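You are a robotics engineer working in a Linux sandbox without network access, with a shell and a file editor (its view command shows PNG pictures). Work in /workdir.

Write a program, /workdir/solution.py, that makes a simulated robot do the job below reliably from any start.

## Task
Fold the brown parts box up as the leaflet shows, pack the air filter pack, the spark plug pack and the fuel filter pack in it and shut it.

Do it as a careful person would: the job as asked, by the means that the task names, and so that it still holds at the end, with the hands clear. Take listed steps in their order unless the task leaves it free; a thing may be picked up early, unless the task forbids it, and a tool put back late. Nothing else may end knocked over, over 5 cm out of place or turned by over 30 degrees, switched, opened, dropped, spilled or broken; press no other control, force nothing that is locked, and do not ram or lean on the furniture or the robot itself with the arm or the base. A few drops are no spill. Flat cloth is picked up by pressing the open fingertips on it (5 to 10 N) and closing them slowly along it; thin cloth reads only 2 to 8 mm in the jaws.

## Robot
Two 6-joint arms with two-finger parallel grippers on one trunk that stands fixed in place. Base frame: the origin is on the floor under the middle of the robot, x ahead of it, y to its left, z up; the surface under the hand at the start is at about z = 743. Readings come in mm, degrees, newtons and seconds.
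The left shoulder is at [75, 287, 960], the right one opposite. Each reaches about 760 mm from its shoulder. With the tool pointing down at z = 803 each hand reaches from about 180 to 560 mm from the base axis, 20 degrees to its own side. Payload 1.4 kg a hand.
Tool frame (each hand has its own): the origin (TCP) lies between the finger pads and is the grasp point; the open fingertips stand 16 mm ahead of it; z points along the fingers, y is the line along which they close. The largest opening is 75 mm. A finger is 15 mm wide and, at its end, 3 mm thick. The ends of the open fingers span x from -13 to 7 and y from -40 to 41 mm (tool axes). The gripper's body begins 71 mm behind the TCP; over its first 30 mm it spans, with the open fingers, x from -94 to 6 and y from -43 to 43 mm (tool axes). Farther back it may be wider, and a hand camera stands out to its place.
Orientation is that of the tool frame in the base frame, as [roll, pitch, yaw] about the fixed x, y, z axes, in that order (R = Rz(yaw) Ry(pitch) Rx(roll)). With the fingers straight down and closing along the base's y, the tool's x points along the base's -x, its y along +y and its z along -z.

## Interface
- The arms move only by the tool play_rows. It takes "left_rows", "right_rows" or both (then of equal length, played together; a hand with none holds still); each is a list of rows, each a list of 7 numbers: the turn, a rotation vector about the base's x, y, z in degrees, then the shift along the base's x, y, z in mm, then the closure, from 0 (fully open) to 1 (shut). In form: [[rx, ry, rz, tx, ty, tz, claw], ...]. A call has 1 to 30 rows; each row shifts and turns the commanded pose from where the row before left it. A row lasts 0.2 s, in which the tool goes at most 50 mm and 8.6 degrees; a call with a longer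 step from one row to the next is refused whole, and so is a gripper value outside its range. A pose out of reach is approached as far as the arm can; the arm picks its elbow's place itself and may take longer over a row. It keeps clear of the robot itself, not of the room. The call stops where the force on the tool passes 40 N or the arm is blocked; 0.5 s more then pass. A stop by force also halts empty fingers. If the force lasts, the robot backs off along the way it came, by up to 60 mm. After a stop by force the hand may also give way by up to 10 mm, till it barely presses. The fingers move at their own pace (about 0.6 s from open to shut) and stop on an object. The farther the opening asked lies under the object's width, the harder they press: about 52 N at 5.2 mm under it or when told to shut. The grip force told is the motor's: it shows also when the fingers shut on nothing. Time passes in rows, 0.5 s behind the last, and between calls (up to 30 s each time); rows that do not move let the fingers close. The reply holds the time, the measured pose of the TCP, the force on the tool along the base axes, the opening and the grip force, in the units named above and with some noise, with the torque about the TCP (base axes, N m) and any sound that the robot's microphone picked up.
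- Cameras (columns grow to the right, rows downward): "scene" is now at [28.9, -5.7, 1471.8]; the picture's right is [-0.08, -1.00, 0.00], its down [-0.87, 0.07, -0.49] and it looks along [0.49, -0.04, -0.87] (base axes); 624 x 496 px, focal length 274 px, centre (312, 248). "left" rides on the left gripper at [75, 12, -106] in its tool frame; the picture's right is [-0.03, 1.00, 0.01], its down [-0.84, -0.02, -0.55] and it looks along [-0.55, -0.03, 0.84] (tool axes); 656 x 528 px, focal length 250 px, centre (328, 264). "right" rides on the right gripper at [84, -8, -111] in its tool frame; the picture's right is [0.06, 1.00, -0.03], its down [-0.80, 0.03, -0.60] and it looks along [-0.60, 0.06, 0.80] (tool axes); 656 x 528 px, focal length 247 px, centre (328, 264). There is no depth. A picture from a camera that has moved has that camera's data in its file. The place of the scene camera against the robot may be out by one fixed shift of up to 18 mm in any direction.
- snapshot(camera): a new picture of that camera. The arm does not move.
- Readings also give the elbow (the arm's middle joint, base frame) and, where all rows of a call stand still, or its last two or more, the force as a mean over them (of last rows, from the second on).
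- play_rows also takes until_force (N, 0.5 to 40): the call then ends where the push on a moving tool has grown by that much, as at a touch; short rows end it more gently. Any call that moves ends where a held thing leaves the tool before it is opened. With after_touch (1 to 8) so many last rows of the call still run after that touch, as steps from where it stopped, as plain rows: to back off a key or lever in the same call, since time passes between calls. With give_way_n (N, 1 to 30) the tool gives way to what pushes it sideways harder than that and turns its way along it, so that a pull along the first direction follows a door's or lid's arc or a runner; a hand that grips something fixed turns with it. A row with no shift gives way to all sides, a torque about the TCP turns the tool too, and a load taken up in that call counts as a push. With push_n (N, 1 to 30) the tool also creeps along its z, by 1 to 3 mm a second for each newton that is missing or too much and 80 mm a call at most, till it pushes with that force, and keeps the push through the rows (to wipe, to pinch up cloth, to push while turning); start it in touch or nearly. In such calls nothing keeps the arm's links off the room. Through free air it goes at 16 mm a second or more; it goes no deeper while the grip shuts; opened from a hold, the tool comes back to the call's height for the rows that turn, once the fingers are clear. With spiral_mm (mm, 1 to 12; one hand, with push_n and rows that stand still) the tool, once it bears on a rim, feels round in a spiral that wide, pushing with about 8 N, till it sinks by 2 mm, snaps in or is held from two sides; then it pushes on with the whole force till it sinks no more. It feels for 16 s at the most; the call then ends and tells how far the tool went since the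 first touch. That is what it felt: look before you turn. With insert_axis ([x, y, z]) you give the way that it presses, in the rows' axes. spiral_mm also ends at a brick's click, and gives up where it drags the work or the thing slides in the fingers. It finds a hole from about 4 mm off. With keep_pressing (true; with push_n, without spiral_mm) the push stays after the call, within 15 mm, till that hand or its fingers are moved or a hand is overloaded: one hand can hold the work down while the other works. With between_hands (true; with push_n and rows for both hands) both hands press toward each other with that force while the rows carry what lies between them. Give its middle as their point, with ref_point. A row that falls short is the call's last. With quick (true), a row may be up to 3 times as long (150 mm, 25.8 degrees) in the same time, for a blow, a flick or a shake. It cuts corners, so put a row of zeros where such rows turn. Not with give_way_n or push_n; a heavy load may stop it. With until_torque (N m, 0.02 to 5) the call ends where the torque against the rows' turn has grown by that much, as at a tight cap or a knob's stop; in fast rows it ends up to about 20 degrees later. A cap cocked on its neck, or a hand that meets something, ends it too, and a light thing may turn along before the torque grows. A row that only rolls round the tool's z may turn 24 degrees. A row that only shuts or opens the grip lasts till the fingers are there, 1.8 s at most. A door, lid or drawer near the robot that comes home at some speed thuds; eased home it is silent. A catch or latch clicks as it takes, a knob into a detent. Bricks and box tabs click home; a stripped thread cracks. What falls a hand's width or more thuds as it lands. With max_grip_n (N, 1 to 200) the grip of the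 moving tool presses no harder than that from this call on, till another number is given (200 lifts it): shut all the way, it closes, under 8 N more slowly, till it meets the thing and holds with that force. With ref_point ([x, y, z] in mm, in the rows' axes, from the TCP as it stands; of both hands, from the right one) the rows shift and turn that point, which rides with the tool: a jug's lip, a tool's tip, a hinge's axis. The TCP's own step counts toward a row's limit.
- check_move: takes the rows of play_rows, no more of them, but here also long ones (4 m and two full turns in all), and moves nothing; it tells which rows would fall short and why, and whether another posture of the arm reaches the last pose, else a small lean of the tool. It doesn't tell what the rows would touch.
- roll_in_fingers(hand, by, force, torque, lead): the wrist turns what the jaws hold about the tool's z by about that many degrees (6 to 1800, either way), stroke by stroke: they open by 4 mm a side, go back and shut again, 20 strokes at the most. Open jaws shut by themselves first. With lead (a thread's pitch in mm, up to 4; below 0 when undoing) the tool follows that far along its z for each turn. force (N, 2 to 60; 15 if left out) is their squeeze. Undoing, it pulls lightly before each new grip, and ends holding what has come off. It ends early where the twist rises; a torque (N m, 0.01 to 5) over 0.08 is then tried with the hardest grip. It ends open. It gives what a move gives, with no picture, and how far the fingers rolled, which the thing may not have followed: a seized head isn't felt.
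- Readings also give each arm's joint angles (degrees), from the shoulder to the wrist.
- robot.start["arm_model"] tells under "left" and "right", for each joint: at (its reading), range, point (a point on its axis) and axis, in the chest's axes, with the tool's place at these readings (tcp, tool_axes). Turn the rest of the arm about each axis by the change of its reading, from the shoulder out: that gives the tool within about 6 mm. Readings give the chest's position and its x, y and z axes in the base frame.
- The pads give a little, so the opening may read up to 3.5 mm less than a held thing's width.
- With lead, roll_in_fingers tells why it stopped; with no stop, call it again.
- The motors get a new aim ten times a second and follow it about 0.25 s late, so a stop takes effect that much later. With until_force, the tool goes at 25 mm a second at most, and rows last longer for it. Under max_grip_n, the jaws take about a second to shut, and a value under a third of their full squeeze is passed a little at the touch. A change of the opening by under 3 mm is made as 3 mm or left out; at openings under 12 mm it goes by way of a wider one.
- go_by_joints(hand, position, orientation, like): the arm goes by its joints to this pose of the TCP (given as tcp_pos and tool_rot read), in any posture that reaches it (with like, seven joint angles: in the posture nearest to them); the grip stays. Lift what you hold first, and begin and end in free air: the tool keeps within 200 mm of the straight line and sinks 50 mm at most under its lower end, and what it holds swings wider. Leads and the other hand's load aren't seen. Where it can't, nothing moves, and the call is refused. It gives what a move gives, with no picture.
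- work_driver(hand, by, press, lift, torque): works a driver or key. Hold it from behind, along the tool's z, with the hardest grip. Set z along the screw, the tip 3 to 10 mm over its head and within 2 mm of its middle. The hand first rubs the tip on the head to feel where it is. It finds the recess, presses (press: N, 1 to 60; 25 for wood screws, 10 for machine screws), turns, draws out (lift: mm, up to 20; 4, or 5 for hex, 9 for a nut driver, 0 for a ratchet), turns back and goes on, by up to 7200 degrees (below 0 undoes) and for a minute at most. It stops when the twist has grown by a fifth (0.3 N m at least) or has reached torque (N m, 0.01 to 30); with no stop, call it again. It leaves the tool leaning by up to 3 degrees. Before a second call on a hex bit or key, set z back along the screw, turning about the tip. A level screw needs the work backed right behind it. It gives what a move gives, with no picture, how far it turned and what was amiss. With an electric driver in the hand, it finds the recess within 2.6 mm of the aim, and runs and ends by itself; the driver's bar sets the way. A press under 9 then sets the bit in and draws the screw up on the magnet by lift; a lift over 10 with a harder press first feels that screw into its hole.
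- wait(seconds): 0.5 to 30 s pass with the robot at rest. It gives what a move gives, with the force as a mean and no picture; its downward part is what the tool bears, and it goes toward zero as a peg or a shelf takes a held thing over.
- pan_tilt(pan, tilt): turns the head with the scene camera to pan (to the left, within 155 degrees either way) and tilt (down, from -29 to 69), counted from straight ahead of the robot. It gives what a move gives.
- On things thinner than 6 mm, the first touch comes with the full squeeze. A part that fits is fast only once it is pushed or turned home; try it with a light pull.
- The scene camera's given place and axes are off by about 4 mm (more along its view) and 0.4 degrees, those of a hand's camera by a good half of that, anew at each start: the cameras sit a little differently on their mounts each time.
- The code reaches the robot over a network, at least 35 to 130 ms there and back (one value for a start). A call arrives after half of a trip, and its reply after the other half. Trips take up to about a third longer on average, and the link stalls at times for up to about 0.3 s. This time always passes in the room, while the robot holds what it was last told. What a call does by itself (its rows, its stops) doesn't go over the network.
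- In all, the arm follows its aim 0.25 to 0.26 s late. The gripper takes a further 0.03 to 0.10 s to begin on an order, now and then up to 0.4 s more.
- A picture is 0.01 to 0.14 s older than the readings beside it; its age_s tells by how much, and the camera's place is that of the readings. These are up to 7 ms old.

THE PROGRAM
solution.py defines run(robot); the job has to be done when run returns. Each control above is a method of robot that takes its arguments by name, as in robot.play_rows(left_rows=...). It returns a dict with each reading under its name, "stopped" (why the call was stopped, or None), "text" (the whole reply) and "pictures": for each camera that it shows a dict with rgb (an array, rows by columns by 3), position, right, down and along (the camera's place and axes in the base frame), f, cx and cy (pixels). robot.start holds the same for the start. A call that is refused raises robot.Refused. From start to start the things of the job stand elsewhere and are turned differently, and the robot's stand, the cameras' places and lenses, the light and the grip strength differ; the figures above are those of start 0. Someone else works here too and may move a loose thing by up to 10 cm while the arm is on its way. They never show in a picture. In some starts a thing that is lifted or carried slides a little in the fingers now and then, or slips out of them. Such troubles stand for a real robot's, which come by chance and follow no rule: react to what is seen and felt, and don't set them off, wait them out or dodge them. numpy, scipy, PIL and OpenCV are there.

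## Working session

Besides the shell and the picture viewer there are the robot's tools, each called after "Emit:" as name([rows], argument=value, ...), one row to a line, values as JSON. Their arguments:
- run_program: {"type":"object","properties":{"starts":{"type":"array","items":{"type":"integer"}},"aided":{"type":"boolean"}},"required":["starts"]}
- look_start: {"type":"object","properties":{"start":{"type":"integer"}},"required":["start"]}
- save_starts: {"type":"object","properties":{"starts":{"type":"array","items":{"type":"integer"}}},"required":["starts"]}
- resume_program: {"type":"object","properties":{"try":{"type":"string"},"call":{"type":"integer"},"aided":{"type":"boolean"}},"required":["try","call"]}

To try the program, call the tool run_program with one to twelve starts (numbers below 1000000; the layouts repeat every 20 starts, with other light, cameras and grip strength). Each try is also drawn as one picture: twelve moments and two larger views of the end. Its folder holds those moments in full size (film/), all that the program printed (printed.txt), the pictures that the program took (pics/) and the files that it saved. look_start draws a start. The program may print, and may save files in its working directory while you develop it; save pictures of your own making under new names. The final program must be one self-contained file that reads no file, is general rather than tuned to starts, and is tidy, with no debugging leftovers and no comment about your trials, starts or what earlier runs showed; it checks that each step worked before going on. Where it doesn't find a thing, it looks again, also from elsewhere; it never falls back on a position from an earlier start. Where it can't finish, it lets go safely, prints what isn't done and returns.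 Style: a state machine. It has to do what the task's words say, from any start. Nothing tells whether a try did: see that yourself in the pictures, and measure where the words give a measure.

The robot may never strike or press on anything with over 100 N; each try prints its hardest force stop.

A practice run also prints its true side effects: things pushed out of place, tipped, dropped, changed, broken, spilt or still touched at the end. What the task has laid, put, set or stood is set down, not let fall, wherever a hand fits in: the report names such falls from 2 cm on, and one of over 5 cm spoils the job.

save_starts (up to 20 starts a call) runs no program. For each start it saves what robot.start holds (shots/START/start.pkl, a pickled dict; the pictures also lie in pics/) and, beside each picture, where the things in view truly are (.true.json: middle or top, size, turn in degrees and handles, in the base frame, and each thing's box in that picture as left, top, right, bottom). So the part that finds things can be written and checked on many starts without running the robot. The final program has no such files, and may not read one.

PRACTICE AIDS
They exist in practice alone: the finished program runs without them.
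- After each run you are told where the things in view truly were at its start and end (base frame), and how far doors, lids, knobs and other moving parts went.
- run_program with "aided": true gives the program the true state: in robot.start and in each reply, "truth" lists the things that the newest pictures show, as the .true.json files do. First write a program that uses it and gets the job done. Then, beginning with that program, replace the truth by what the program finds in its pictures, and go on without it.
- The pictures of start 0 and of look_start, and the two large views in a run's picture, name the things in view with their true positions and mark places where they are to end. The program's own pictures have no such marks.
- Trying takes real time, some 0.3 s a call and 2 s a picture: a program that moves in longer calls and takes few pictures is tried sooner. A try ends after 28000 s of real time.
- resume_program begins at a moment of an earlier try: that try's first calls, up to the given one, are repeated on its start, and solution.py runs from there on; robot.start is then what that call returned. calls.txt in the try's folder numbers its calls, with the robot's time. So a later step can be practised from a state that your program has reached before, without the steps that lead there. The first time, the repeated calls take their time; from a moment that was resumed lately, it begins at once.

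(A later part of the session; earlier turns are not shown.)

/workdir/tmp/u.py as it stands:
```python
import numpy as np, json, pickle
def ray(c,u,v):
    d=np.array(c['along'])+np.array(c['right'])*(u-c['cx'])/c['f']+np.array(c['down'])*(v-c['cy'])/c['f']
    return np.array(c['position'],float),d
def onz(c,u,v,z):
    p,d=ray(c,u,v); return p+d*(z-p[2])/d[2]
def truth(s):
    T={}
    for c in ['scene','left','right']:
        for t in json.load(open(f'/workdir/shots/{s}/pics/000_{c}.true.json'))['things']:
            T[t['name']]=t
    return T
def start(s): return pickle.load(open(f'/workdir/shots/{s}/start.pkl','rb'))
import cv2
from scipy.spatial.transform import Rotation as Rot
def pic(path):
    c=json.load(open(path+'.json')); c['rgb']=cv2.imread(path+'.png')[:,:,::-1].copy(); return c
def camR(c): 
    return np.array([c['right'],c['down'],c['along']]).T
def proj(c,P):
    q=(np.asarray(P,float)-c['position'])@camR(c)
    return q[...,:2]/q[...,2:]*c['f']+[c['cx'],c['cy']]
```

View /workdir/tmp/a.png

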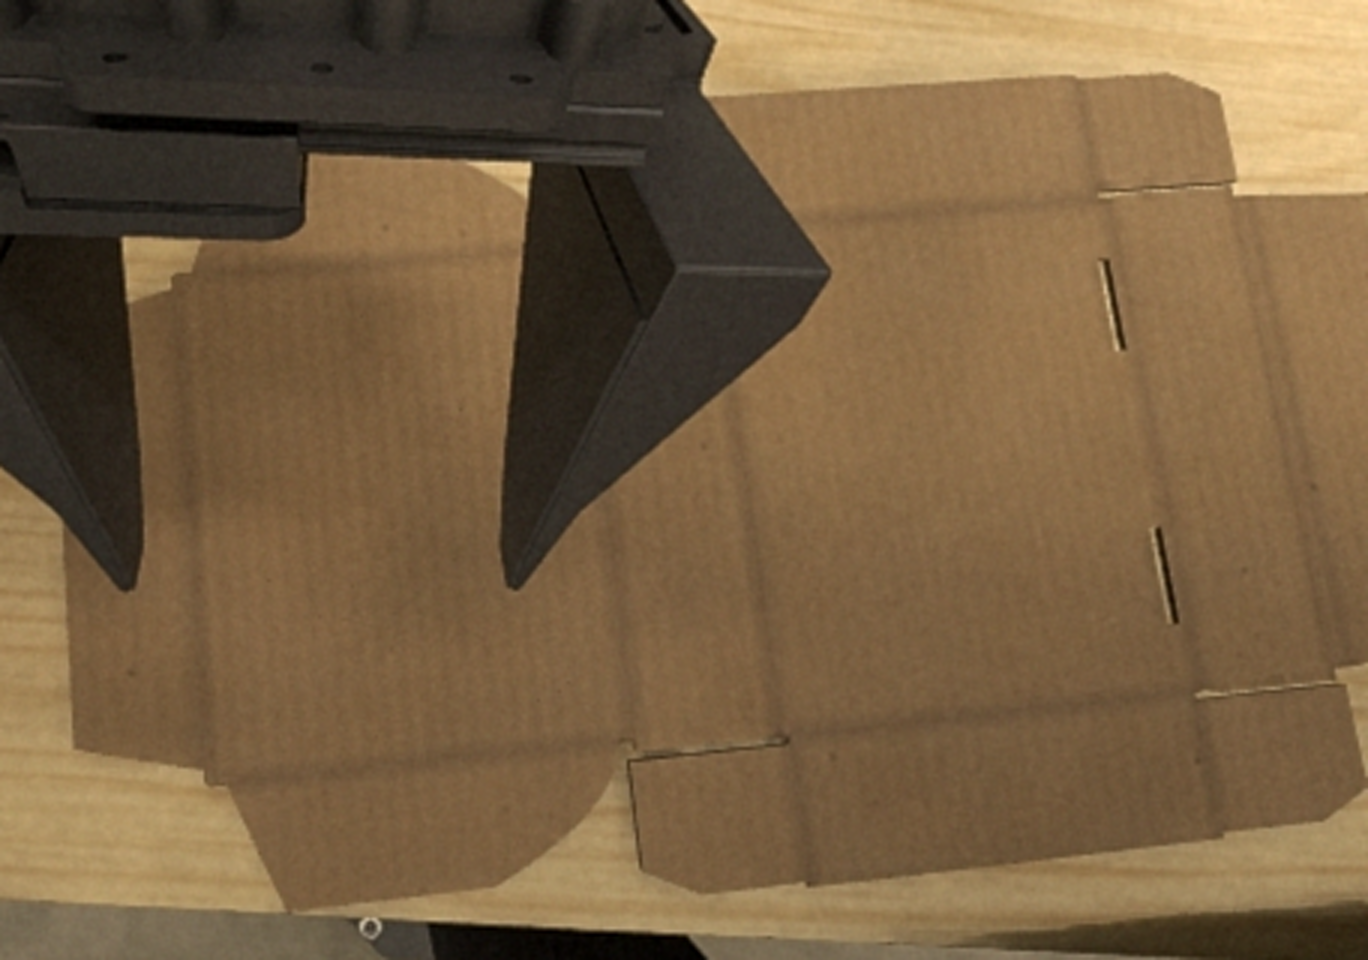

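```bash
cd /workdir; cat > tmp/r.py <<'EOF'
import sys; sys.path.insert(0,'tmp')
from u import *
c=pic('runs/002_start1/pics/027_left')
px=np.array([(1098,196),(1196,692),(790,740),(212,780),(182,275),(630,740)],float)
px=(px+.5)/3-.5+[200,100]; px=np.array([655,527])-px
P=np.array([(96.5,-78.5,0),(-96.5,-78.5,0),(-96.5,78.5,0),(-91.5,288,0),(91.5,288,0),(-91.5,135,0)],float)
K=np.array([[c['f'],0,c['cx']-.5],[0,c['f'],c['cy']-.5],[0,0,1]])
ok,rv,tv=cv2.solvePnP(P,px,K,None,flags=cv2.SOLVEPNP_IPPE)
rv,tv=cv2.solvePnPRefineLM(P,px,K,None,rv,tv)
print((cv2.projectPoints(P,rv,tv,K,None)[0][:,0]-px).round(2))
R=cv2.Rodrigues(rv)[0]; t=tv[:,0]
Rb=camR(c)@R; tb=camR(c)@t+c['position']
print('box seen',tb,Rot.from_matrix(Rb).as_euler('xyz',degrees=True))
Rt=Rot.from_euler('z',1.6,degrees=True).as_matrix(); tt=np.array([324,-103,735.5])
Rc=Rt@R.T; pc=tt-Rc@t
print('cam err',pc-c['position'],Rot.from_matrix(Rc@camR(c).T).as_rotvec(degrees=True))
s=2.5
Y,X=np.meshgrid(np.arange(345,-215,-1/s),np.arange(170,-170,-1/s))
q=np.stack([X,Y,0*X],-1)@R.T+t
uv=(q[...,:2]/q[...,2:]*c['f']+[c['cx']-.5,c['cy']-.5]).astype(np.float32)
im=cv2.remap(c['rgb'][:,:,::-1],uv[...,0],uv[...,1],cv2.INTER_CUBIC)
im=cv2.convertScaleAbs(im,alpha=1.3)
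for y in range(-200,341,20):
    u=int((345-y)*s)
    for x in range(-160,161,20):
        v=int((170-x)*s); cv2.circle(im,(u,v),1,(255,0,0),-1)
    cv2.putText(im,str(y),(u-14,12),0,.4,(255,0,0))
for x in range(-160,161,20): cv2.putText(im,str(x),(0,int((170-x)*s)+4),0,.4,(255,0,0))
cv2.imwrite('tmp/a.png',im)
EOF
python3 tmp/r.py
```

```text
[[-0.95 -1.72]
 [-0.04 -0.24]
 [ 0.34  1.75]
 [ 0.88  0.05]
 [ 1.5  -1.3 ]
 [-1.78  1.25]]
box seen [ 337.58567242 -112.62463762  742.91844061] [-2.92070991 -2.61664872  5.36116773]
cam err [13.69305464  0.08190034  5.72907199] [ 2.75646978  2.78902564 -3.69300665]
```

View /workdir/tmp/a.png

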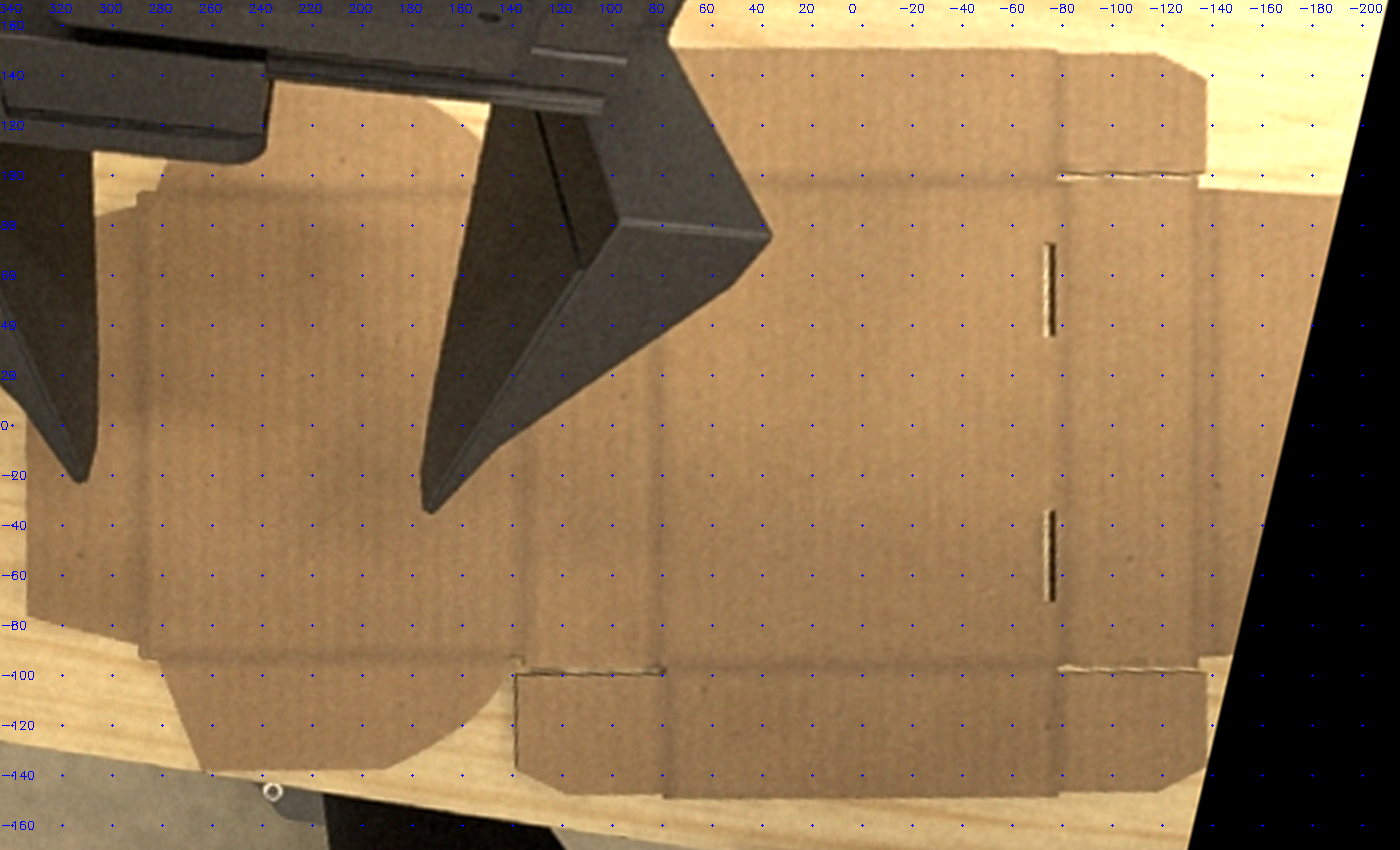

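```bash
cd /workdir; mkdir -p src; cat > src/kin.py <<'EOF'
import numpy as np
import cv2
from scipy.spatial.transform import Rotation as Rot

DOWN = np.diag([-1.0, 1.0, -1.0])
JOINTS = [0, 1, 3, 4, 5, 6]


def rot(vec_deg):
    return cv2.Rodrigues(np.radians(np.asarray(vec_deg, float)))[0]


def rotvec(R):
    return Rot.from_matrix(R).as_rotvec(degrees=True)


def rx(a):
    return rot([a, 0, 0])


def ry(a):
    return rot([0, a, 0])


def rz(a):
    return rot([0, 0, a])


def pose(p=(0, 0, 0), R=None):
    T = np.eye(4)
    T[:3, 3] = p
    if R is not None:
        T[:3, :3] = R
    return T


def inv(T):
    return pose(-T[:3, :3].T @ T[:3, 3], T[:3, :3].T)


def apply(T, P):
    return np.asarray(P, float) @ T[:3, :3].T + T[:3, 3]


def unit(v):
    v = np.asarray(v, float)
    return v / np.linalg.norm(v)


def turn_about(point, axis, deg):
    R = rot(np.asarray(axis, float) * deg)
    return pose(point - R @ point, R)


class Chain:
    """Kinematics of one arm, in the base frame."""

    def __init__(self, model, chest):
        self.at = np.array(model["at"], float)[JOINTS]
        self.range = np.array(model["range"], float)[JOINTS]
        self.point = apply(chest, np.array(model["point"], float)[JOINTS])
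        self.axis = np.array([unit(chest[:3, :3] @ np.array(model["axis"][j])) for j in JOINTS])
        u, _, vt = np.linalg.svd(np.array(model["tool_axes"], float).T)
        self.home = chest @ pose(model["tcp"], u @ vt)

    def frames(self, q):
        """Tool pose, and each joint's point and axis."""
        T = np.eye(4)
        points, axes = np.zeros((6, 3)), np.zeros((6, 3))
        for j in range(6):
            points[j], axes[j] = apply(T, self.point[j]), T[:3, :3] @ self.axis[j]
            T = T @ turn_about(self.point[j], self.axis[j], q[j] - self.at[j])
        return T @ self.home, points, axes

    def fk(self, q):
        return self.frames(q)[0]

    def jacobian(self, q):
        T, points, axes = self.frames(q)
        return T, np.vstack([np.cross(axes, T[:3, 3] - points).T * np.pi / 180, axes.T])

    def ik(self, goal, q, rounds=40):
        """Joint angles nearest to q for the goal, and what is missed (mm)."""
        q = np.array(q, float)
        weight = np.array([1, 1, 1, 3, 3, 3.0])
        for _ in range(rounds):
            T, J = self.jacobian(q)
            e = np.r_[goal[:3, 3] - T[:3, 3], rotvec(goal[:3, :3] @ T[:3, :3].T)] * weight
            if np.linalg.norm(e) < 0.03:
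                break
            J = J * weight[:, None]
            dq = np.linalg.solve(J.T @ J + 0.02 * np.eye(6), J.T @ e)
            q = q + dq * min(1.0, 25.0 / max(np.abs(dq).max(), 1e-9))
        return q, float(np.linalg.norm(e))

    def margin(self, q):
        return float(np.minimum(q - self.range[:, 0], self.range[:, 1] - q).min())
EOF
cat > src/exp1.py <<'EOF'
import pickle
def run(robot):
    st=robot.start
    chest=pose(st['chest position'],np.array(st['chest axes']).T)
    ch={h:Chain(st['arm_model'][h],chest) for h in ('left','right')}
    def meas(r,h): return pose(r[h+'_tcp_pos'],Rot.from_euler('xyz',r[h+'_tool_rot'],degrees=True).as_matrix())
    cmd={h:meas(st,h) for h in ch}
    qs={h:np.array(st[h+'_joint angles'])[JOINTS] for h in ch}
    log=[]
    def goq(h,q1):
        q0=qs[h]; n=int(np.abs(q1-q0).max()/4.5)+2
        rows=[]
        for k in range(1,n+1):
            T=ch[h].fk(q0+(q1-q0)*k/n)
            rows.append(list(rotvec(T[:3,:3]@cmd[h][:3,:3].T))+list(T[:3,3]-cmd[h][:3,3])+[0]); cmd[h]=T
        for i in range(0,len(rows),30):
            r=robot.play_rows(**{h+'_rows':rows[i:i+30]})
        qs[h]=q1
        M=meas(r,h); qm=np.array(r[h+'_joint angles'])[JOINTS]
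        print(h,(M[:3,3]-cmd[h][:3,3]).round(1),(qm-q1).round(1),'fk',(ch[h].fk(qm)[:3,3]-M[:3,3]).round(1),r['stopped'],r[h+'_contact_force'])
        return r
    park={h:ch[h].ik(pose([250,s*420,960],DOWN),qs[h])[0] for h,s in (('left',1),('right',-1))}
    for h in ch: goq(h,park[h])
    rng=np.random.default_rng(1)
    for h,s in (('left',1),('right',-1)):
        k=0
        while k<22:
            R=rx(rng.uniform(-25,25))@ry(rng.uniform(-20,30))@rz(rng.uniform(-90,90))@DOWN
            p=np.array([rng.uniform(260,480),s*rng.uniform(-130,230),rng.uniform(830,930)])
            T=pose(p,R)
            cam=apply(T,[80,0,-108]); d=R@[-.4,0,.9]; hit=cam+d*(740-cam[2])/d[2]
            if abs(hit[0]-350)>80 or abs(hit[1])>170 or cam[0]<230: continue
            q,e=ch[h].ik(T,park[h])
            if e>.1 or ch[h].margin(q)<5 or q[2]<25: continue
            if min(ch[h].fk(qs[h]+(q-qs[h])*t)[2,3] for t in np.linspace(0,1,10))<810: continue
            k+=1
            goq(h,q)
            w=robot.wait(seconds=.5)
            r=robot.snapshot(camera=h)
            log.append((h,q,{a:b for a,b in w.items() if a!='truth'},r['pictures'][h]))
        goq(h,park[h])
    r=robot.snapshot(camera='scene')
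    print(list(r))
    pickle.dump((st,log,r['pictures']['scene']),open('cal.pkl','wb'))
EOF
cat src/kin.py src/exp1.py > solution.py
```

```text
(no output)
```

Emit:
run_program(starts=[14])

```text
start 14: the program ran to its end; ended at 251 s after 139 calls; force stops 0; side effects: none; picture: runs/003_start14/film.png
truly, at the start (base frame, mm): brown parts box middle [394.0, -10.0, 742.0], turned 3.0 degrees; air filter pack middle [302.0, -405.0, 753.0], turned -97.0 degrees; brown parts box inside top [394.0, -8.0, 744.0], turned 3.0 degrees; spark plug pack middle [470.0, -269.0, 753.0], turned -16.0 degrees; fuel filter pack middle [348.0, 380.0, 753.0], turned -24.0 degrees; brown parts box left back ear middle [265.0, 91.0, 742.0], turned to 0.0 degrees (shut 90.0, open 0.0); brown parts box back wall middle [388.0, 98.0, 742.0], turned to -0.0 degrees (shut 90.0, open 0.0); brown parts box left side middle [271.0, -16.0, 742.0], turned to 0.0 degrees (shut 90.0, open 0.0); brown parts box left lid wing middle [270.0, 198.0, 742.0], turned to 0.0 degrees (shut 90.0, open 0.0); brown parts box lid middle [382.0, 201.0, 742.0], turned to 0.0 degrees (shut 90.0, open 0.0); brown parts box left front ear middle [277.0, -124.0, 742.0], turned to -0.0 degrees (shut 90.0, open 0.0); brown parts box right back ear middle [511.0, 105.0, 742.0], turned to 0.0 degrees (shut 90.0, open 0.0); brown parts box wall top middle [402.0, -148.0, 742.0], turned to -0.0 degrees (shut 90.0, open 0.0); brown parts box inner wall middle [403.0, -177.0, 742.0], turned to -0.0 degrees (shut 90.0, open 0.0); brown parts box front wall middle [400.0, -118.0, 742.0], turned to -0.0 degrees (shut 90.0, open 0.0); brown parts box right side middle [517.0, -3.0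, 742.0], turned to 0.0 degrees (shut 90.0, open 0.0)
truly, at the end (base frame, mm): brown parts box middle [394.0, -10.0, 742.0], turned 3.0 degrees; air filter pack middle [302.0, -405.0, 753.0], turned -97.0 degrees; brown parts box inside top [394.0, -8.0, 744.0], turned 3.0 degrees; spark plug pack middle [470.0, -269.0, 753.0], turned -16.0 degrees; fuel filter pack middle [348.0, 380.0, 753.0], turned -24.0 degrees; brown parts box lid flap middle [377.0, 300.0, 742.0], turned to 0.0 degrees (shut 90.0, open 0.0); brown parts box left lid wing middle [270.0, 198.0, 742.0], turned to 0.0 degrees (shut 90.0, open 0.0); brown parts box lid middle [382.0, 201.0, 742.0], turned to 0.0 degrees (shut 90.0, open 0.0); brown parts box inner wall middle [403.0, -177.0, 742.0], turned to -0.0 degrees (shut 90.0, open 0.0); brown parts box left front ear middle [277.0, -124.0, 742.0], turned to -0.0 degrees (shut 90.0, open 0.0); brown parts box wall top middle [402.0, -148.0, 742.0], turned to -0.0 degrees (shut 90.0, open 0.0); brown parts box right lid wing middle [495.0, 211.0, 742.0], turned to 0.0 degrees (shut 90.0, open 0.0); brown parts box left back ear middle [265.0, 91.0, 742.0], turned to 0.0 degrees (shut 90.0, open 0.0); brown parts box front wall middle [400.0, -118.0, 742.0], turned to -0.0 degrees (shut 90.0, open 0.0); brown parts box back wall middle [388.0, 98.0, 742.0], turned to -0.0 degrees (shut 90.0, open 0.0)
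truly, parts that move: brown parts box left back ear turns from 90 (shut) to 0 (open) degrees: 0 at the start, 0 to 0 on the way, 0 at the end; brown parts box back wall turns from 90 (shut) to 0 (open) degrees: -0 at the start, -0 to -0 on the way, -0 at the end; brown parts box left side turns from 90 (shut) to 0 (open) degrees: 0 at the start, 0 to 0 on the way, 0 at the end; brown parts box left lid wing turns from 90 (shut) to 0 (open) degrees: 0 at the start, 0 to 0 on the way, 0 at the end; brown parts box lid turns from 90 (shut) to 0 (open) degrees: 0 at the start, 0 to 0 on the way, 0 at the end; brown parts box left front ear turns from 90 (shut) to 0 (open) degrees: -0 at the start, -0 to -0 on the way, -0 at the end; brown parts box right back ear turns from 90 (shut) to 0 (open) degrees: 0 at the start, 0 to 0 on the way, 0 at the end; brown parts box wall top turns from 90 (shut) to 0 (open) degrees: -0 at the start, -0 to -0 on the way, -0 at the end
k [ 0.1 -0.  -0.1] None [2.4, -2.9, 0.0]
left [-1.3 -0.5  1.6] [ 0.2 -0.2 -0.   0.1  0.1 -0.6] fk [ 0.2  0.  -0. ] None [1.3, -0.7, -0.2]
left [ 0.7 -1.   0.3] [ 0.4  0.1 -0.1 -0.   0.2  0.7] fk [ 0.5 -0.1 -0.2] None [1.0, -0.4, 1.0]
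right [-0.9 -2.2 -0.2] [-0.  -0.1  0.2  0.3  0.3  0.3] fk [-0.3 -0.1 -0.3] None [-1.1, -1.2, 0.4]
right [ 0.3 -0.2  0.8] [-0.1 -0.1  0.2 -0.1 -0.1 -0.1] fk [-0.2 -0.2 -0.6] None [0.3, 1.2, -1.0]
right [-0.7  1.8 -1.1] [ 0.3  0.3 -0.1 -0.  -0.1 -0.3] fk [-0.  -0.2  0.1] None [-2.4, -0.3, -1.0]
right [ 1.4 -0.6  1.8] [-0.1 -0.4  0.2 -0.2  0.4  0.5] fk [ 0.3 -0.4 -0.2] None [-6.5, -4.9, -0.2]
right [-0.8  1.1 -0.2] [ 0.2  0.3 -0.3  0.3 -0.1 -0.2] fk [0.3 0.1 0.1] None [3.1, 1.2, 0.0]
right [-0.4 -0.4  0.3] [ 0.2 -0.3  0.4 -0.3  0.5  0.3] fk [0.3 0.1 0. ] None [-1.3, -1.1, -1.1]
right [-1.   0.  -0.8] [ 0.2  0.3 -0.4  0.4  0.5 -0.5] fk [ 0.   0.1 -0.4] None [0.9, -0.4, 0.7]
right [-0.6 -0.9  0.8] [-0.2 -0.7  1.1 -0.7 -0.2  0.2] fk [ 0.1 -0.1 -0.4] None [-4.2, -3.9, 0.6]
right [ 0.6 -1.1 -0.7] [-0.2  0.2  0.   0.   0.2  0.4] fk [ 0.1 -0.1 -0.3] None [1.3, 1.2, 0.6]
right [-0.8 -0.2  2.2] [ 0.2 -0.3 -0.   0.3  0.3 -0.3] fk [-0.  -0.1 -0.3] None [3.1, 1.9, 0.4]
right [ 0.8 -1.6 -1.6] [-0.3  0.4 -0.2  0.2  0.1 -0.2] fk [ 0.4 -0.1 -0.5] None [2.2, 0.6, 1.4]
right [ 0.4 -1.5  1.2] [-0.2 -0.1 -0.   0.3  0.3  0.2] fk [ 0.4 -0.6 -0.4] None [-1.9, -1.2, 0.1]
right [ 0.3 -1.   1.9] [-0.2 -0.3  0.1  0.2 -0.1 -0.3] fk [ 0.3 -0.4 -0.1] None [2.2, 1.6, -0.4]
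right [ 1.2  1.6 -1.7] [-0.   0.7 -0.6  0.  -0.2 -0.2] fk [ 0.2 -0.5 -0.3] None [2.2, 1.4, 1.3]
right [ 1.2 -1.8 -0.5] [-0.4  0.4 -0.2  0.2  0.1 -0.6] fk [-0.1 -0.2 -0.4] None [1.2, 0.8, 0.9]
right [-1.3 -1.7  1.1] [-0.2 -0.7  0.6 -0.  -0.4  0.2] fk [-0.1 -0.1  0.3] None [0.4, 1.5, 0.9]
right [-0.2  0.4  1.8] [ 0.1 -0.5  0.3 -0.2  0.  -0.2] fk [ 0.  -0.1  0. ] None [-0.3, 0.6, -0.2]
right [-0.8 -0.7  1.6] [-0.1 -0.4  0.2  0.2  0.1  0.1] fk [ 0.1 -0.4  0.4] None [2.6, 0.3, -0.9]
right [ 0.1 -1.   1.3] [-0.1 -0.2  0.   0.   0.3  0.4] fk [ 0.4 -0.5 -0.2] None [-6.4, -2.1, -1.1]
right [ 0.8 -0.4 -1. ] [-0.2  0.5 -0.4  0.4 -0.3 -0.4] fk [-0.1 -0.2 -0.1] None [0.8, 0.7, 0.3]
right [ 1.5 -0.4  1.7] [-0.2 -0.2 -0.1  0.1  0.3  0.3] fk [ 0.6 -0.2  0. ] None [3.0, 2.6, 0.1]
right [1.3 1.1 1.4] [-0.1  0.5 -0.8  0.5 -0.3 -0.4] fk [-0.   0.3 -0.1] None [0.7, 1.0, -0.8]
right [ 0.4 -0.1 -0.4] [-0.   0.1  0.1 -0.2  0.2  0.1] fk [-0.5 -0.5 -0.4] None [1.5, -0.2, 1.3]
['stopped', 'text', 'taken', 'pictures']
```

```bash
cd /workdir; ls runs runs/003*; awk 'NR%3==0' runs/003*/printed.txt
```

```text
runs:
002_start1
003_start14

runs/003_start14:
cal.pkl
calls.txt
film
film.png
pics
printed.txt
solution.py
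left [-0.3  2.9  0.5] [-0.3 -0.3  0.2  0.1 -0.1 -0.5] fk [-0.  -0.5 -0.2] None [-0.7, 1.3, -0.2]
left [ 0.5 -0.2 -1.9] [-0.2  0.4 -0.1 -0.3 -0.3 -0.5] fk [ 0.5  0.  -0.4] None [2.4, 0.1, -0.9]
left [-1.2  0.2  0.7] [ 0.1 -0.3  0.3 -0.2  0.2 -0.3] fk [ 0.4  0.  -0.4] None [-1.6, 0.3, -0.8]
left [ 0.3  0.7 -0.8] [-0.2  0.4 -0.7  0.6 -0.3  0.3] fk [ 0.1 -0.4  0.3] None [0.1, 0.1, -0.6]
left [-1.7 -0.1  2.4] [ 0.2 -0.2 -0.1  0.5  0.3  0.2] fk [ 0.3 -0.  -0.3] None [0.0, -0.1, 1.5]
left [ 0.7 -0.4 -0.3] [-0.1  0.1 -0.2 -0.1 -0.2 -0.1] fk [ 0.2 -0.4  0.3] None [2.6, -2.3, 0.2]
left [-1.4  1.6  1.2] [-0.  -0.6  0.5 -0.1  0.4  0.6] fk [ 0.5 -0.4 -0. ] None [-3.5, 1.1, 0.2]
left [-1.3 -0.5  1.6] [ 0.2 -0.2 -0.   0.1  0.1 -0.6] fk [ 0.2  0.  -0. ] None [1.3, -0.7, -0.2]
right [ 0.3 -0.2  0.8] [-0.1 -0.1  0.2 -0.1 -0.1 -0.1] fk [-0.2 -0.2 -0.6] None [0.3, 1.2, -1.0]
right [-0.8  1.1 -0.2] [ 0.2  0.3 -0.3  0.3 -0.1 -0.2] fk [0.3 0.1 0.1] None [3.1, 1.2, 0.0]
right [-0.6 -0.9  0.8] [-0.2 -0.7  1.1 -0.7 -0.2  0.2] fk [ 0.1 -0.1 -0.4] None [-4.2, -3.9, 0.6]
right [ 0.8 -1.6 -1.6] [-0.3  0.4 -0.2  0.2  0.1 -0.2] fk [ 0.4 -0.1 -0.5] None [2.2, 0.6, 1.4]
right [ 1.2  1.6 -1.7] [-0.   0.7 -0.6  0.  -0.2 -0.2] fk [ 0.2 -0.5 -0.3] None [2.2, 1.4, 1.3]
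right [-0.2  0.4  1.8] [ 0.1 -0.5  0.3 -0.2  0.  -0.2] fk [ 0.  -0.1  0. ] None [-0.3, 0.6, -0.2]
right [ 0.8 -0.4 -1. ] [-0.2  0.5 -0.4  0.4 -0.3 -0.4] fk [-0.1 -0.2 -0.1] None [0.8, 0.7, 0.3]
right [ 0.4 -0.1 -0.4] [-0.   0.1  0.1 -0.2  0.2  0.1] fk [-0.5 -0.5 -0.4] None [1.5, -0.2, 1.3]
```

```bash
cd /workdir; cat > src/model.py <<'EOF'


# ---- The box as a chain of flat panels (mm; x across, y toward the lid, z up, origin mid-floor) ----

THICK = 2.8


def _mirror(points, sx, sy):
    return [(x * sx, y * sy) for x, y in points]


def _both_sides(half):
    return half + _mirror(half, -1, 1)[::-1]


def _panels():
    """name: (parent, point on the crease, outward direction, outline in the flat blank)."""
    table = {"floor": (None, (0, 0), (0, 0), _both_sides([(96.5, -81.5), (96.5, 81.5)]))}
    table["front"] = ("floor", (0, -81.5), (0, -1), _both_sides([(97.8, -81.5), (97.8, -134.5)]))
    table["rim"] = ("front", (0, -134.5), (0, -1), _both_sides([(93, -134.5), (93, -141.5)]))
    table["inner"] = ("rim", (0, -141.5), (0, -1), _both_sides([(93, -141.5), (91, -193.5)]))
    table["back"] = ("floor", (0, 81.5), (0, 1), _both_sides([(97.8, 81.5), (97.8, 135)]))
    table["lid"] = ("back", (0, 135), (0, 1), _both_sides([(92, 135), (92, 288.5)]))
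    table["flap"] = ("lid", (0, 288.5), (0, 1), _both_sides([(88, 288.5), (77, 333.5)]))
    ear = [(99.5, 78.5), (99.5, 138), (137, 138), (147.5, 119), (147.5, 78.5)]
    wing = [(91.5, 282), (137.5, 264), (137.5, 190), (128, 170), (115, 152), (105, 143), (91.5, 139)]
    for s, tag in ((1, "+"), (-1, "-")):
        side = [(96.5, -78.5), (149.5, -78.5), (149.5, 78.5), (96.5, 78.5)]
        table["side" + tag] = ("floor", (96.5 * s, 0), (s, 0), _mirror(side, s, 1))
        table["fear" + tag] = ("side" + tag, (0, -78.5), (0, -1), _mirror(ear, s, -1))
        table["bear" + tag] = ("side" + tag, (0, 78.5), (0, 1), _mirror(ear, s, 1))
        table["wing" + tag] = ("lid", (91.5 * s, 0), (s, 0), _mirror(wing, s, 1))
    return table


PANELS = _panels()
NAMES = list(PANELS)


def panel_poses(angles):
    """Each panel's map from flat-blank to box coordinates, for these fold angles."""
    out = {}
    for name, (parent, point, away, _) in PANELS.items():
        if parent is None:
            out[name] = np.eye(4)
        else:
            axis = np.array([away[1], -away[0], 0.0])
            out[name] = out[parent] @ turn_about(np.array([*point, 0.0]), axis, angles.get(name, 0.0))
    return out
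EOF
cat > tmp/flatfit.py <<'EOF'
import sys; sys.path.insert(0,'/workdir/tmp')
from u import *
exec(open('/workdir/src/kin.py').read()); exec(open('/workdir/src/model.py').read())
from scipy.ndimage import map_coordinates
def inside(poly,pts):
    return np.array([cv2.pointPolygonTest(np.array(poly,np.float32),(float(x),float(y)),False)>=0 for x,y in pts])
def outline(step=5):
    P=[];N=[];E=[]
    for name,(_,_,_,poly) in PANELS.items():
        poly=np.array(poly,float); sg=np.sign(cv2.contourArea(poly.astype(np.float32),True))
        for i in range(len(poly)):
            a,b=poly[i],poly[(i+1)%len(poly)]; L=np.linalg.norm(b-a)
            if L<10: continue
            d=(b-a)/L; n=np.array([d[1],-d[0]])*sg
            for t in np.arange(4,L-3,step):
                p=a+d*t
                if any(inside(q[3],[p+n*6])[0] for q in PANELS.values()): continue
                P.append([*p,0]);N.append([*n,0]);E.append((name,i))
    return np.array(P),np.array(N),E
OP,ON,OE=outline()
def campose(c):
    u,_,vt=np.linalg.svd(camR(c)); return pose(c['position'],u@vt)
def pr(c,Q): return Q[...,:2]/Q[...,2:]*c['f']+[c['cx']-.5,c['cy']-.5]
def match(c,T,r,g):
    eye=inv(T)[:3,3]
    P=OP.copy(); sees=((eye-P)*ON).sum(1)>0
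    P[:,2]=np.where(sees,-THICK/2,THICK/2)
    Q=apply(T,P); uv=pr(c,Q); tan=np.cross(ON,[0,0,1])
    t2=pr(c,apply(T,P+tan))-uv; n=np.stack([t2[:,1],-t2[:,0]],1); n/=np.linalg.norm(n,axis=1)[:,None]
    n*=np.sign((n*(pr(c,apply(T,P+ON))-uv)).sum(1))[:,None]
    s=np.arange(-r-2,r+2.01,.5); S=uv[:,None]+n[:,None]*s[None,:,None]
    t=np.stack([-n[:,1],n[:,0]],1)
    prof=sum(map_coordinates(g,[S[...,1]+k*t[:,1:],S[...,0]+k*t[:,:1]],order=1,cval=-9) for k in (-1.5,0,1.5))/3
    d=prof[:,4:]-prof[:,:-4]; ss=s[2:-2]
    ok0=(prof[:,:-4]>np.log(62))
    d=np.where(ok0,d,0)
    i=np.clip(np.argmax(d*(1-.3*np.abs(ss)/r),1),1,len(ss)-2); k=np.arange(len(i))
    a,b,e=d[k,i-1],d[k,i],d[k,i+1]
    off=ss[i]+.5*np.clip(.5*(a-e)/np.minimum(a-2*b+e,-1e-6),-1,1)
    ok=(Q[:,2]>30)&(b>.07)&(prof.min(1)>0)&(prof[k,np.maximum(i-2,0)]>np.log(62))
    return P,uv+n*off[:,None],n,ok
def fit(c,T,rs=(30,20,12,8,5,3,3)):
    g=np.log(c['rgb'][...,:2].astype(np.float32).mean(2)+5)
    for r in rs:
        P,m,n,ok=match(c,T,r,cv2.GaussianBlur(g,(0,0),.7 if r<10 else 1.2))
        for it in range(6):
            res=lambda T:((pr(c,apply(T,P[ok]))-m[ok])*n[ok]).sum(1)
            e=res(T); J=np.array([(res(pose(d[:3],rot(d[3:]))@T)-e)/.01 for d in np.eye(6)*.01]).T
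            w=1/(1+(e/(r/5))**2); H=J.T@(J*w[:,None])
            d=-np.linalg.solve(H+np.diag([.002]*3+[.02]*3)*r,J.T@(w*e)); T=pose(d[:3],rot(d[3:]))@T
    return T,e,ok,H,(P,m,n)
def draw(c,T,ok,pm):
    im=c['rgb'][:,:,::-1].copy()
    for p,o in zip(pr(c,apply(T,pm[0])),ok):
        if abs(p).max()<2000: cv2.circle(im,tuple(int(v) for v in p*16),12,(0,255,0) if o else (0,0,255),-1,cv2.LINE_AA,4)
    return im
if __name__=='__main__':
    st,log,sc=pickle.load(open('runs/003_start14/cal.pkl','rb'))
    B=pose([394,-10,742.3],rz(3.2)); out=[];ims=[]
    for h,q,w,c in log+[('scene',0,0,sc)]:
        C=campose(c); best=None
        for d in [np.zeros(3)]+list(np.random.default_rng(0).normal(0,3,(6,3))):
            T,e,ok,H,pm=fit(c,pose([0,0,0],rot(d))@inv(C)@B)
            sco=(np.abs(e)<.7).sum()
            if best is None or sco>best[0]: best=sco,T,e,ok,H,pm
        sco,T,e,ok,H,pm=best
        Ct=B@inv(T); D=Ct@inv(C)
        tcp=np.array(w[h+'_tcp_pos']) if h!='scene' else C[:3,3]
        print(h,sco,ok.sum(),np.median(abs(e)).round(2),'tcp err',(apply(D,tcp)-tcp).round(1),'rot',rotvec(D[:3,:3]).round(1),'tool',(Rot.from_euler('xyz',w[h+'_tool_rot'],degrees=True).as_matrix().T@rotvec(D[:3,:3])).round(1) if h!='scene' else '')
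        out.append((T,e,ok,H,pm)); ims.append(draw(c,T,ok,pm))
    pickle.dump(out,open('tmp/fit14.pkl','wb'))
    cv2.imwrite('tmp/a.png',np.vstack([np.hstack(ims[0:3]),np.hstack(ims[23:26])]))
EOF
time python3 tmp/flatfit.py
```

```text
left 145 194 0.24 tcp err [ 6.9 -3.6  0.3] rot [ 2.2 -1.7 -2.7] tool [-0.6 -2.   3.3]
left 162 170 0.14 tcp err [ 1.4 -6.8  0.1] rot [ 2.4 -1.6 -3. ] tool [ 0.6 -2.7  3.2]
left 115 148 0.32 tcp err [-4.4 -5.5 -4. ] rot [ 1.4 -3.6 -3.1] tool [-3.  -1.4  3.8]
left 127 133 0.1 tcp err [ 2.7 -6.9 -2.6] rot [ 1.  -1.3 -3.8] tool [ 1.  -2.7  2.9]
left 153 175 0.23 tcp err [ 0.6 -4.8  1.7] rot [ 2.3 -1.6 -3.1] tool [-2.3 -1.4  3.2]
left 68 113 0.39 tcp err [  2.9  16.2 -19.5] rot [-5.4 -1.7 -1.4] tool [ 3.7 -4.4  0.9]
left 135 171 0.17 tcp err [-1.8 -4.9 -4.9] rot [ 0.8 -2.7 -4.3] tool [-1.  -3.3  3.8]
left 167 186 0.24 tcp err [ 0.1 -4.9 -0.1] rot [ 2.9 -2.2 -2.8] tool [-2.1 -1.6  3.7]
left 97 107 0.19 tcp err [-0.2 -3.5 -2.3] rot [ 1.4 -3.2 -2.8] tool [-2.8  0.6  3.5]
left 104 115 0.16 tcp err [-0.1 -3.8 -1.9] rot [ 1.5 -3.3 -2.5] tool [-2.6  0.7  3.5]
left 134 171 0.23 tcp err [-1.6 -6.7 -3.4] rot [ 1.8 -2.9 -3.6] tool [-2.  -2.6  3.8]
left 127 154 0.22 tcp err [ 0.9 -6.5 -3.2] rot [ 1.6 -2.6 -3.2] tool [ 0.4 -2.9  3.3]
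left 112 118 0.18 tcp err [-1.7 -5.4 -2.3] rot [ 1.9 -3.  -3.2] tool [-2.8 -1.   3.8]
left 110 126 0.25 tcp err [ 3.3 -3.6 -0.9] rot [ 1.6 -2.2 -3. ] tool [-1.2 -1.5  3.5]
left 84 93 0.19 tcp err [-1.5 -5.  -3.5] rot [ 1.5 -3.  -3.4] tool [-2.3 -1.3  4. ]
left 187 214 0.16 tcp err [ 1.6 -7.5 -1. ] rot [ 1.8 -1.8 -3.2] tool [ 0.2 -2.7  3.1]
left 133 136 0.12 tcp err [-0.5 -4.4 -0.9] rot [ 1.8 -3.1 -3. ] tool [-2.5  0.8  3.8]
left 144 183 0.26 tcp err [ 3.7 -5.5  0.4] rot [ 2.4 -1.4 -3.4] tool [-1.  -2.1  3.7]
left 151 170 0.24 tcp err [ 0.2 -3.4 -1.6] rot [ 2.2 -2.6 -3.1] tool [-2.  -1.8  3.8]
left 135 143 0.16 tcp err [ 0.7 -5.7 -1.4] rot [ 1.3 -2.4 -4. ] tool [-3.  -0.6  3.7]
left 120 137 0.15 tcp err [ 1.3 -6.9  0.4] rot [ 2.6 -1.7 -2.7] tool [-1.8 -1.9  3.2]
left 128 146 0.17 tcp err [  5.1 -11.1  -1.3] rot [ 2.  -1.1 -3.2] tool [-0.1 -2.8  2.8]
right 132 137 0.15 tcp err [ 0.5 -1.   1.9] rot [ 0.6 -2.1  0.8] tool [ 1.7 -0.8 -1.4]
right 131 170 0.29 tcp err [ 2.2 -1.6 -1.3] rot [ 0.9 -1.9  1. ] tool [ 0.1 -1.8 -1.5]
right 122 142 0.21 tcp err [-2.5  1.7  3.8] rot [ 0.1 -2.   0.8] tool [-1.6 -0.7 -1.2]
right 123 126 0.16 tcp err [ 2.4  1.  -5.4] rot [ 1.2 -2.3  0.6] tool [ 2.  -0.7 -1.6]
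right 88 120 0.31 tcp err [ 0.6  3.7 -1.7] rot [ 1.  -1.8  1.3] tool [ 1.  -2.1 -1. ]
right 75 92 0.16 tcp err [ 0.8  3.9 -3.1] rot [ 1.1 -2.5  0.9] tool [ 1.9 -1.8 -1.1]
right 94 114 0.28 tcp err [-3.8  1.9 -0.6] rot [ 0.2 -3.2  0.9] tool [-2.6 -0.7 -2. ]
right 77 79 0.22 tcp err [-2.4  1.2 -4.5] rot [ 1.1 -2.5  1. ] tool [-2.5 -1.3 -0.6]
right 126 153 0.23 tcp err [ 1.  -1.1 -2.1] rot [ 1.1 -1.9  1. ] tool [ 0.8 -2.  -1.2]
right 125 143 0.21 tcp err [-1.4 -0.9 -1.1] rot [ 0.5 -2.4  1. ] tool [-0.6 -2.2 -1.4]
right 148 166 0.15 tcp err [-3.1 -0.   1. ] rot [ 0.1 -2.5  0.5] tool [-1.9 -1.2 -1.3]
right 152 154 0.14 tcp err [ 1.7 -0.5 -2. ] rot [ 0.8 -2.2  0.7] tool [ 1.6 -1.  -1.5]
right 80 102 0.24 tcp err [ 2.1 -0.4 -5.7] rot [ 1.  -2.   1.4] tool [ 0.  -1.6 -2.1]
right 95 116 0.3 tcp err [1.2 2.4 0.3] rot [ 0.6 -1.7  0.8] tool [-1.1 -1.5 -0.7]
right 44 82 0.47 tcp err [ -2.2  15.9 -39.3] rot [-9.9 -5.1  2.2] tool [ -0.1 -11.2  -1.6]
right 118 144 0.27 tcp err [-1.4  2.1 -0.5] rot [ 1.  -1.3  0.8] tool [ 0.9 -1.5 -0. ]
right 98 115 0.18 tcp err [0.1 9.5 0.1] rot [ 0.3 -0.9  0. ] tool [-0.7 -0.6  0.4]
right 58 71 0.13 tcp err [-4.1  2.8  3.9] rot [-0.  -2.   0.8] tool [-0.9 -1.9 -0.5]
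right 177 194 0.17 tcp err [ 2.5  0.2 -1.9] rot [ 0.6 -2.5  0.7] tool [ 1.9 -0.7 -1.7]
right 105 127 0.3 tcp err [-1.   2.5 -1.8] rot [ 0.8 -2.2  0.7] tool [-1.8 -1.6 -0.5]
right 135 184 0.25 tcp err [ 0.8 -0.9 -1.4] rot [ 0.8 -1.9  0.8] tool [ 0.2 -2.1 -0.9]
right 40 85 0.9 tcp err [  0.7   8.  -29.9] rot [-7.3 -3.4  1.7] tool [-1.3 -7.5 -3.1]
scene 296 303 0.13 tcp err [ 2.  -4.4  0.5] rot [0.5 0.3 0.8] tool 
real	0m9.708s
user	0m9.632s
sys	0m0.184s
```

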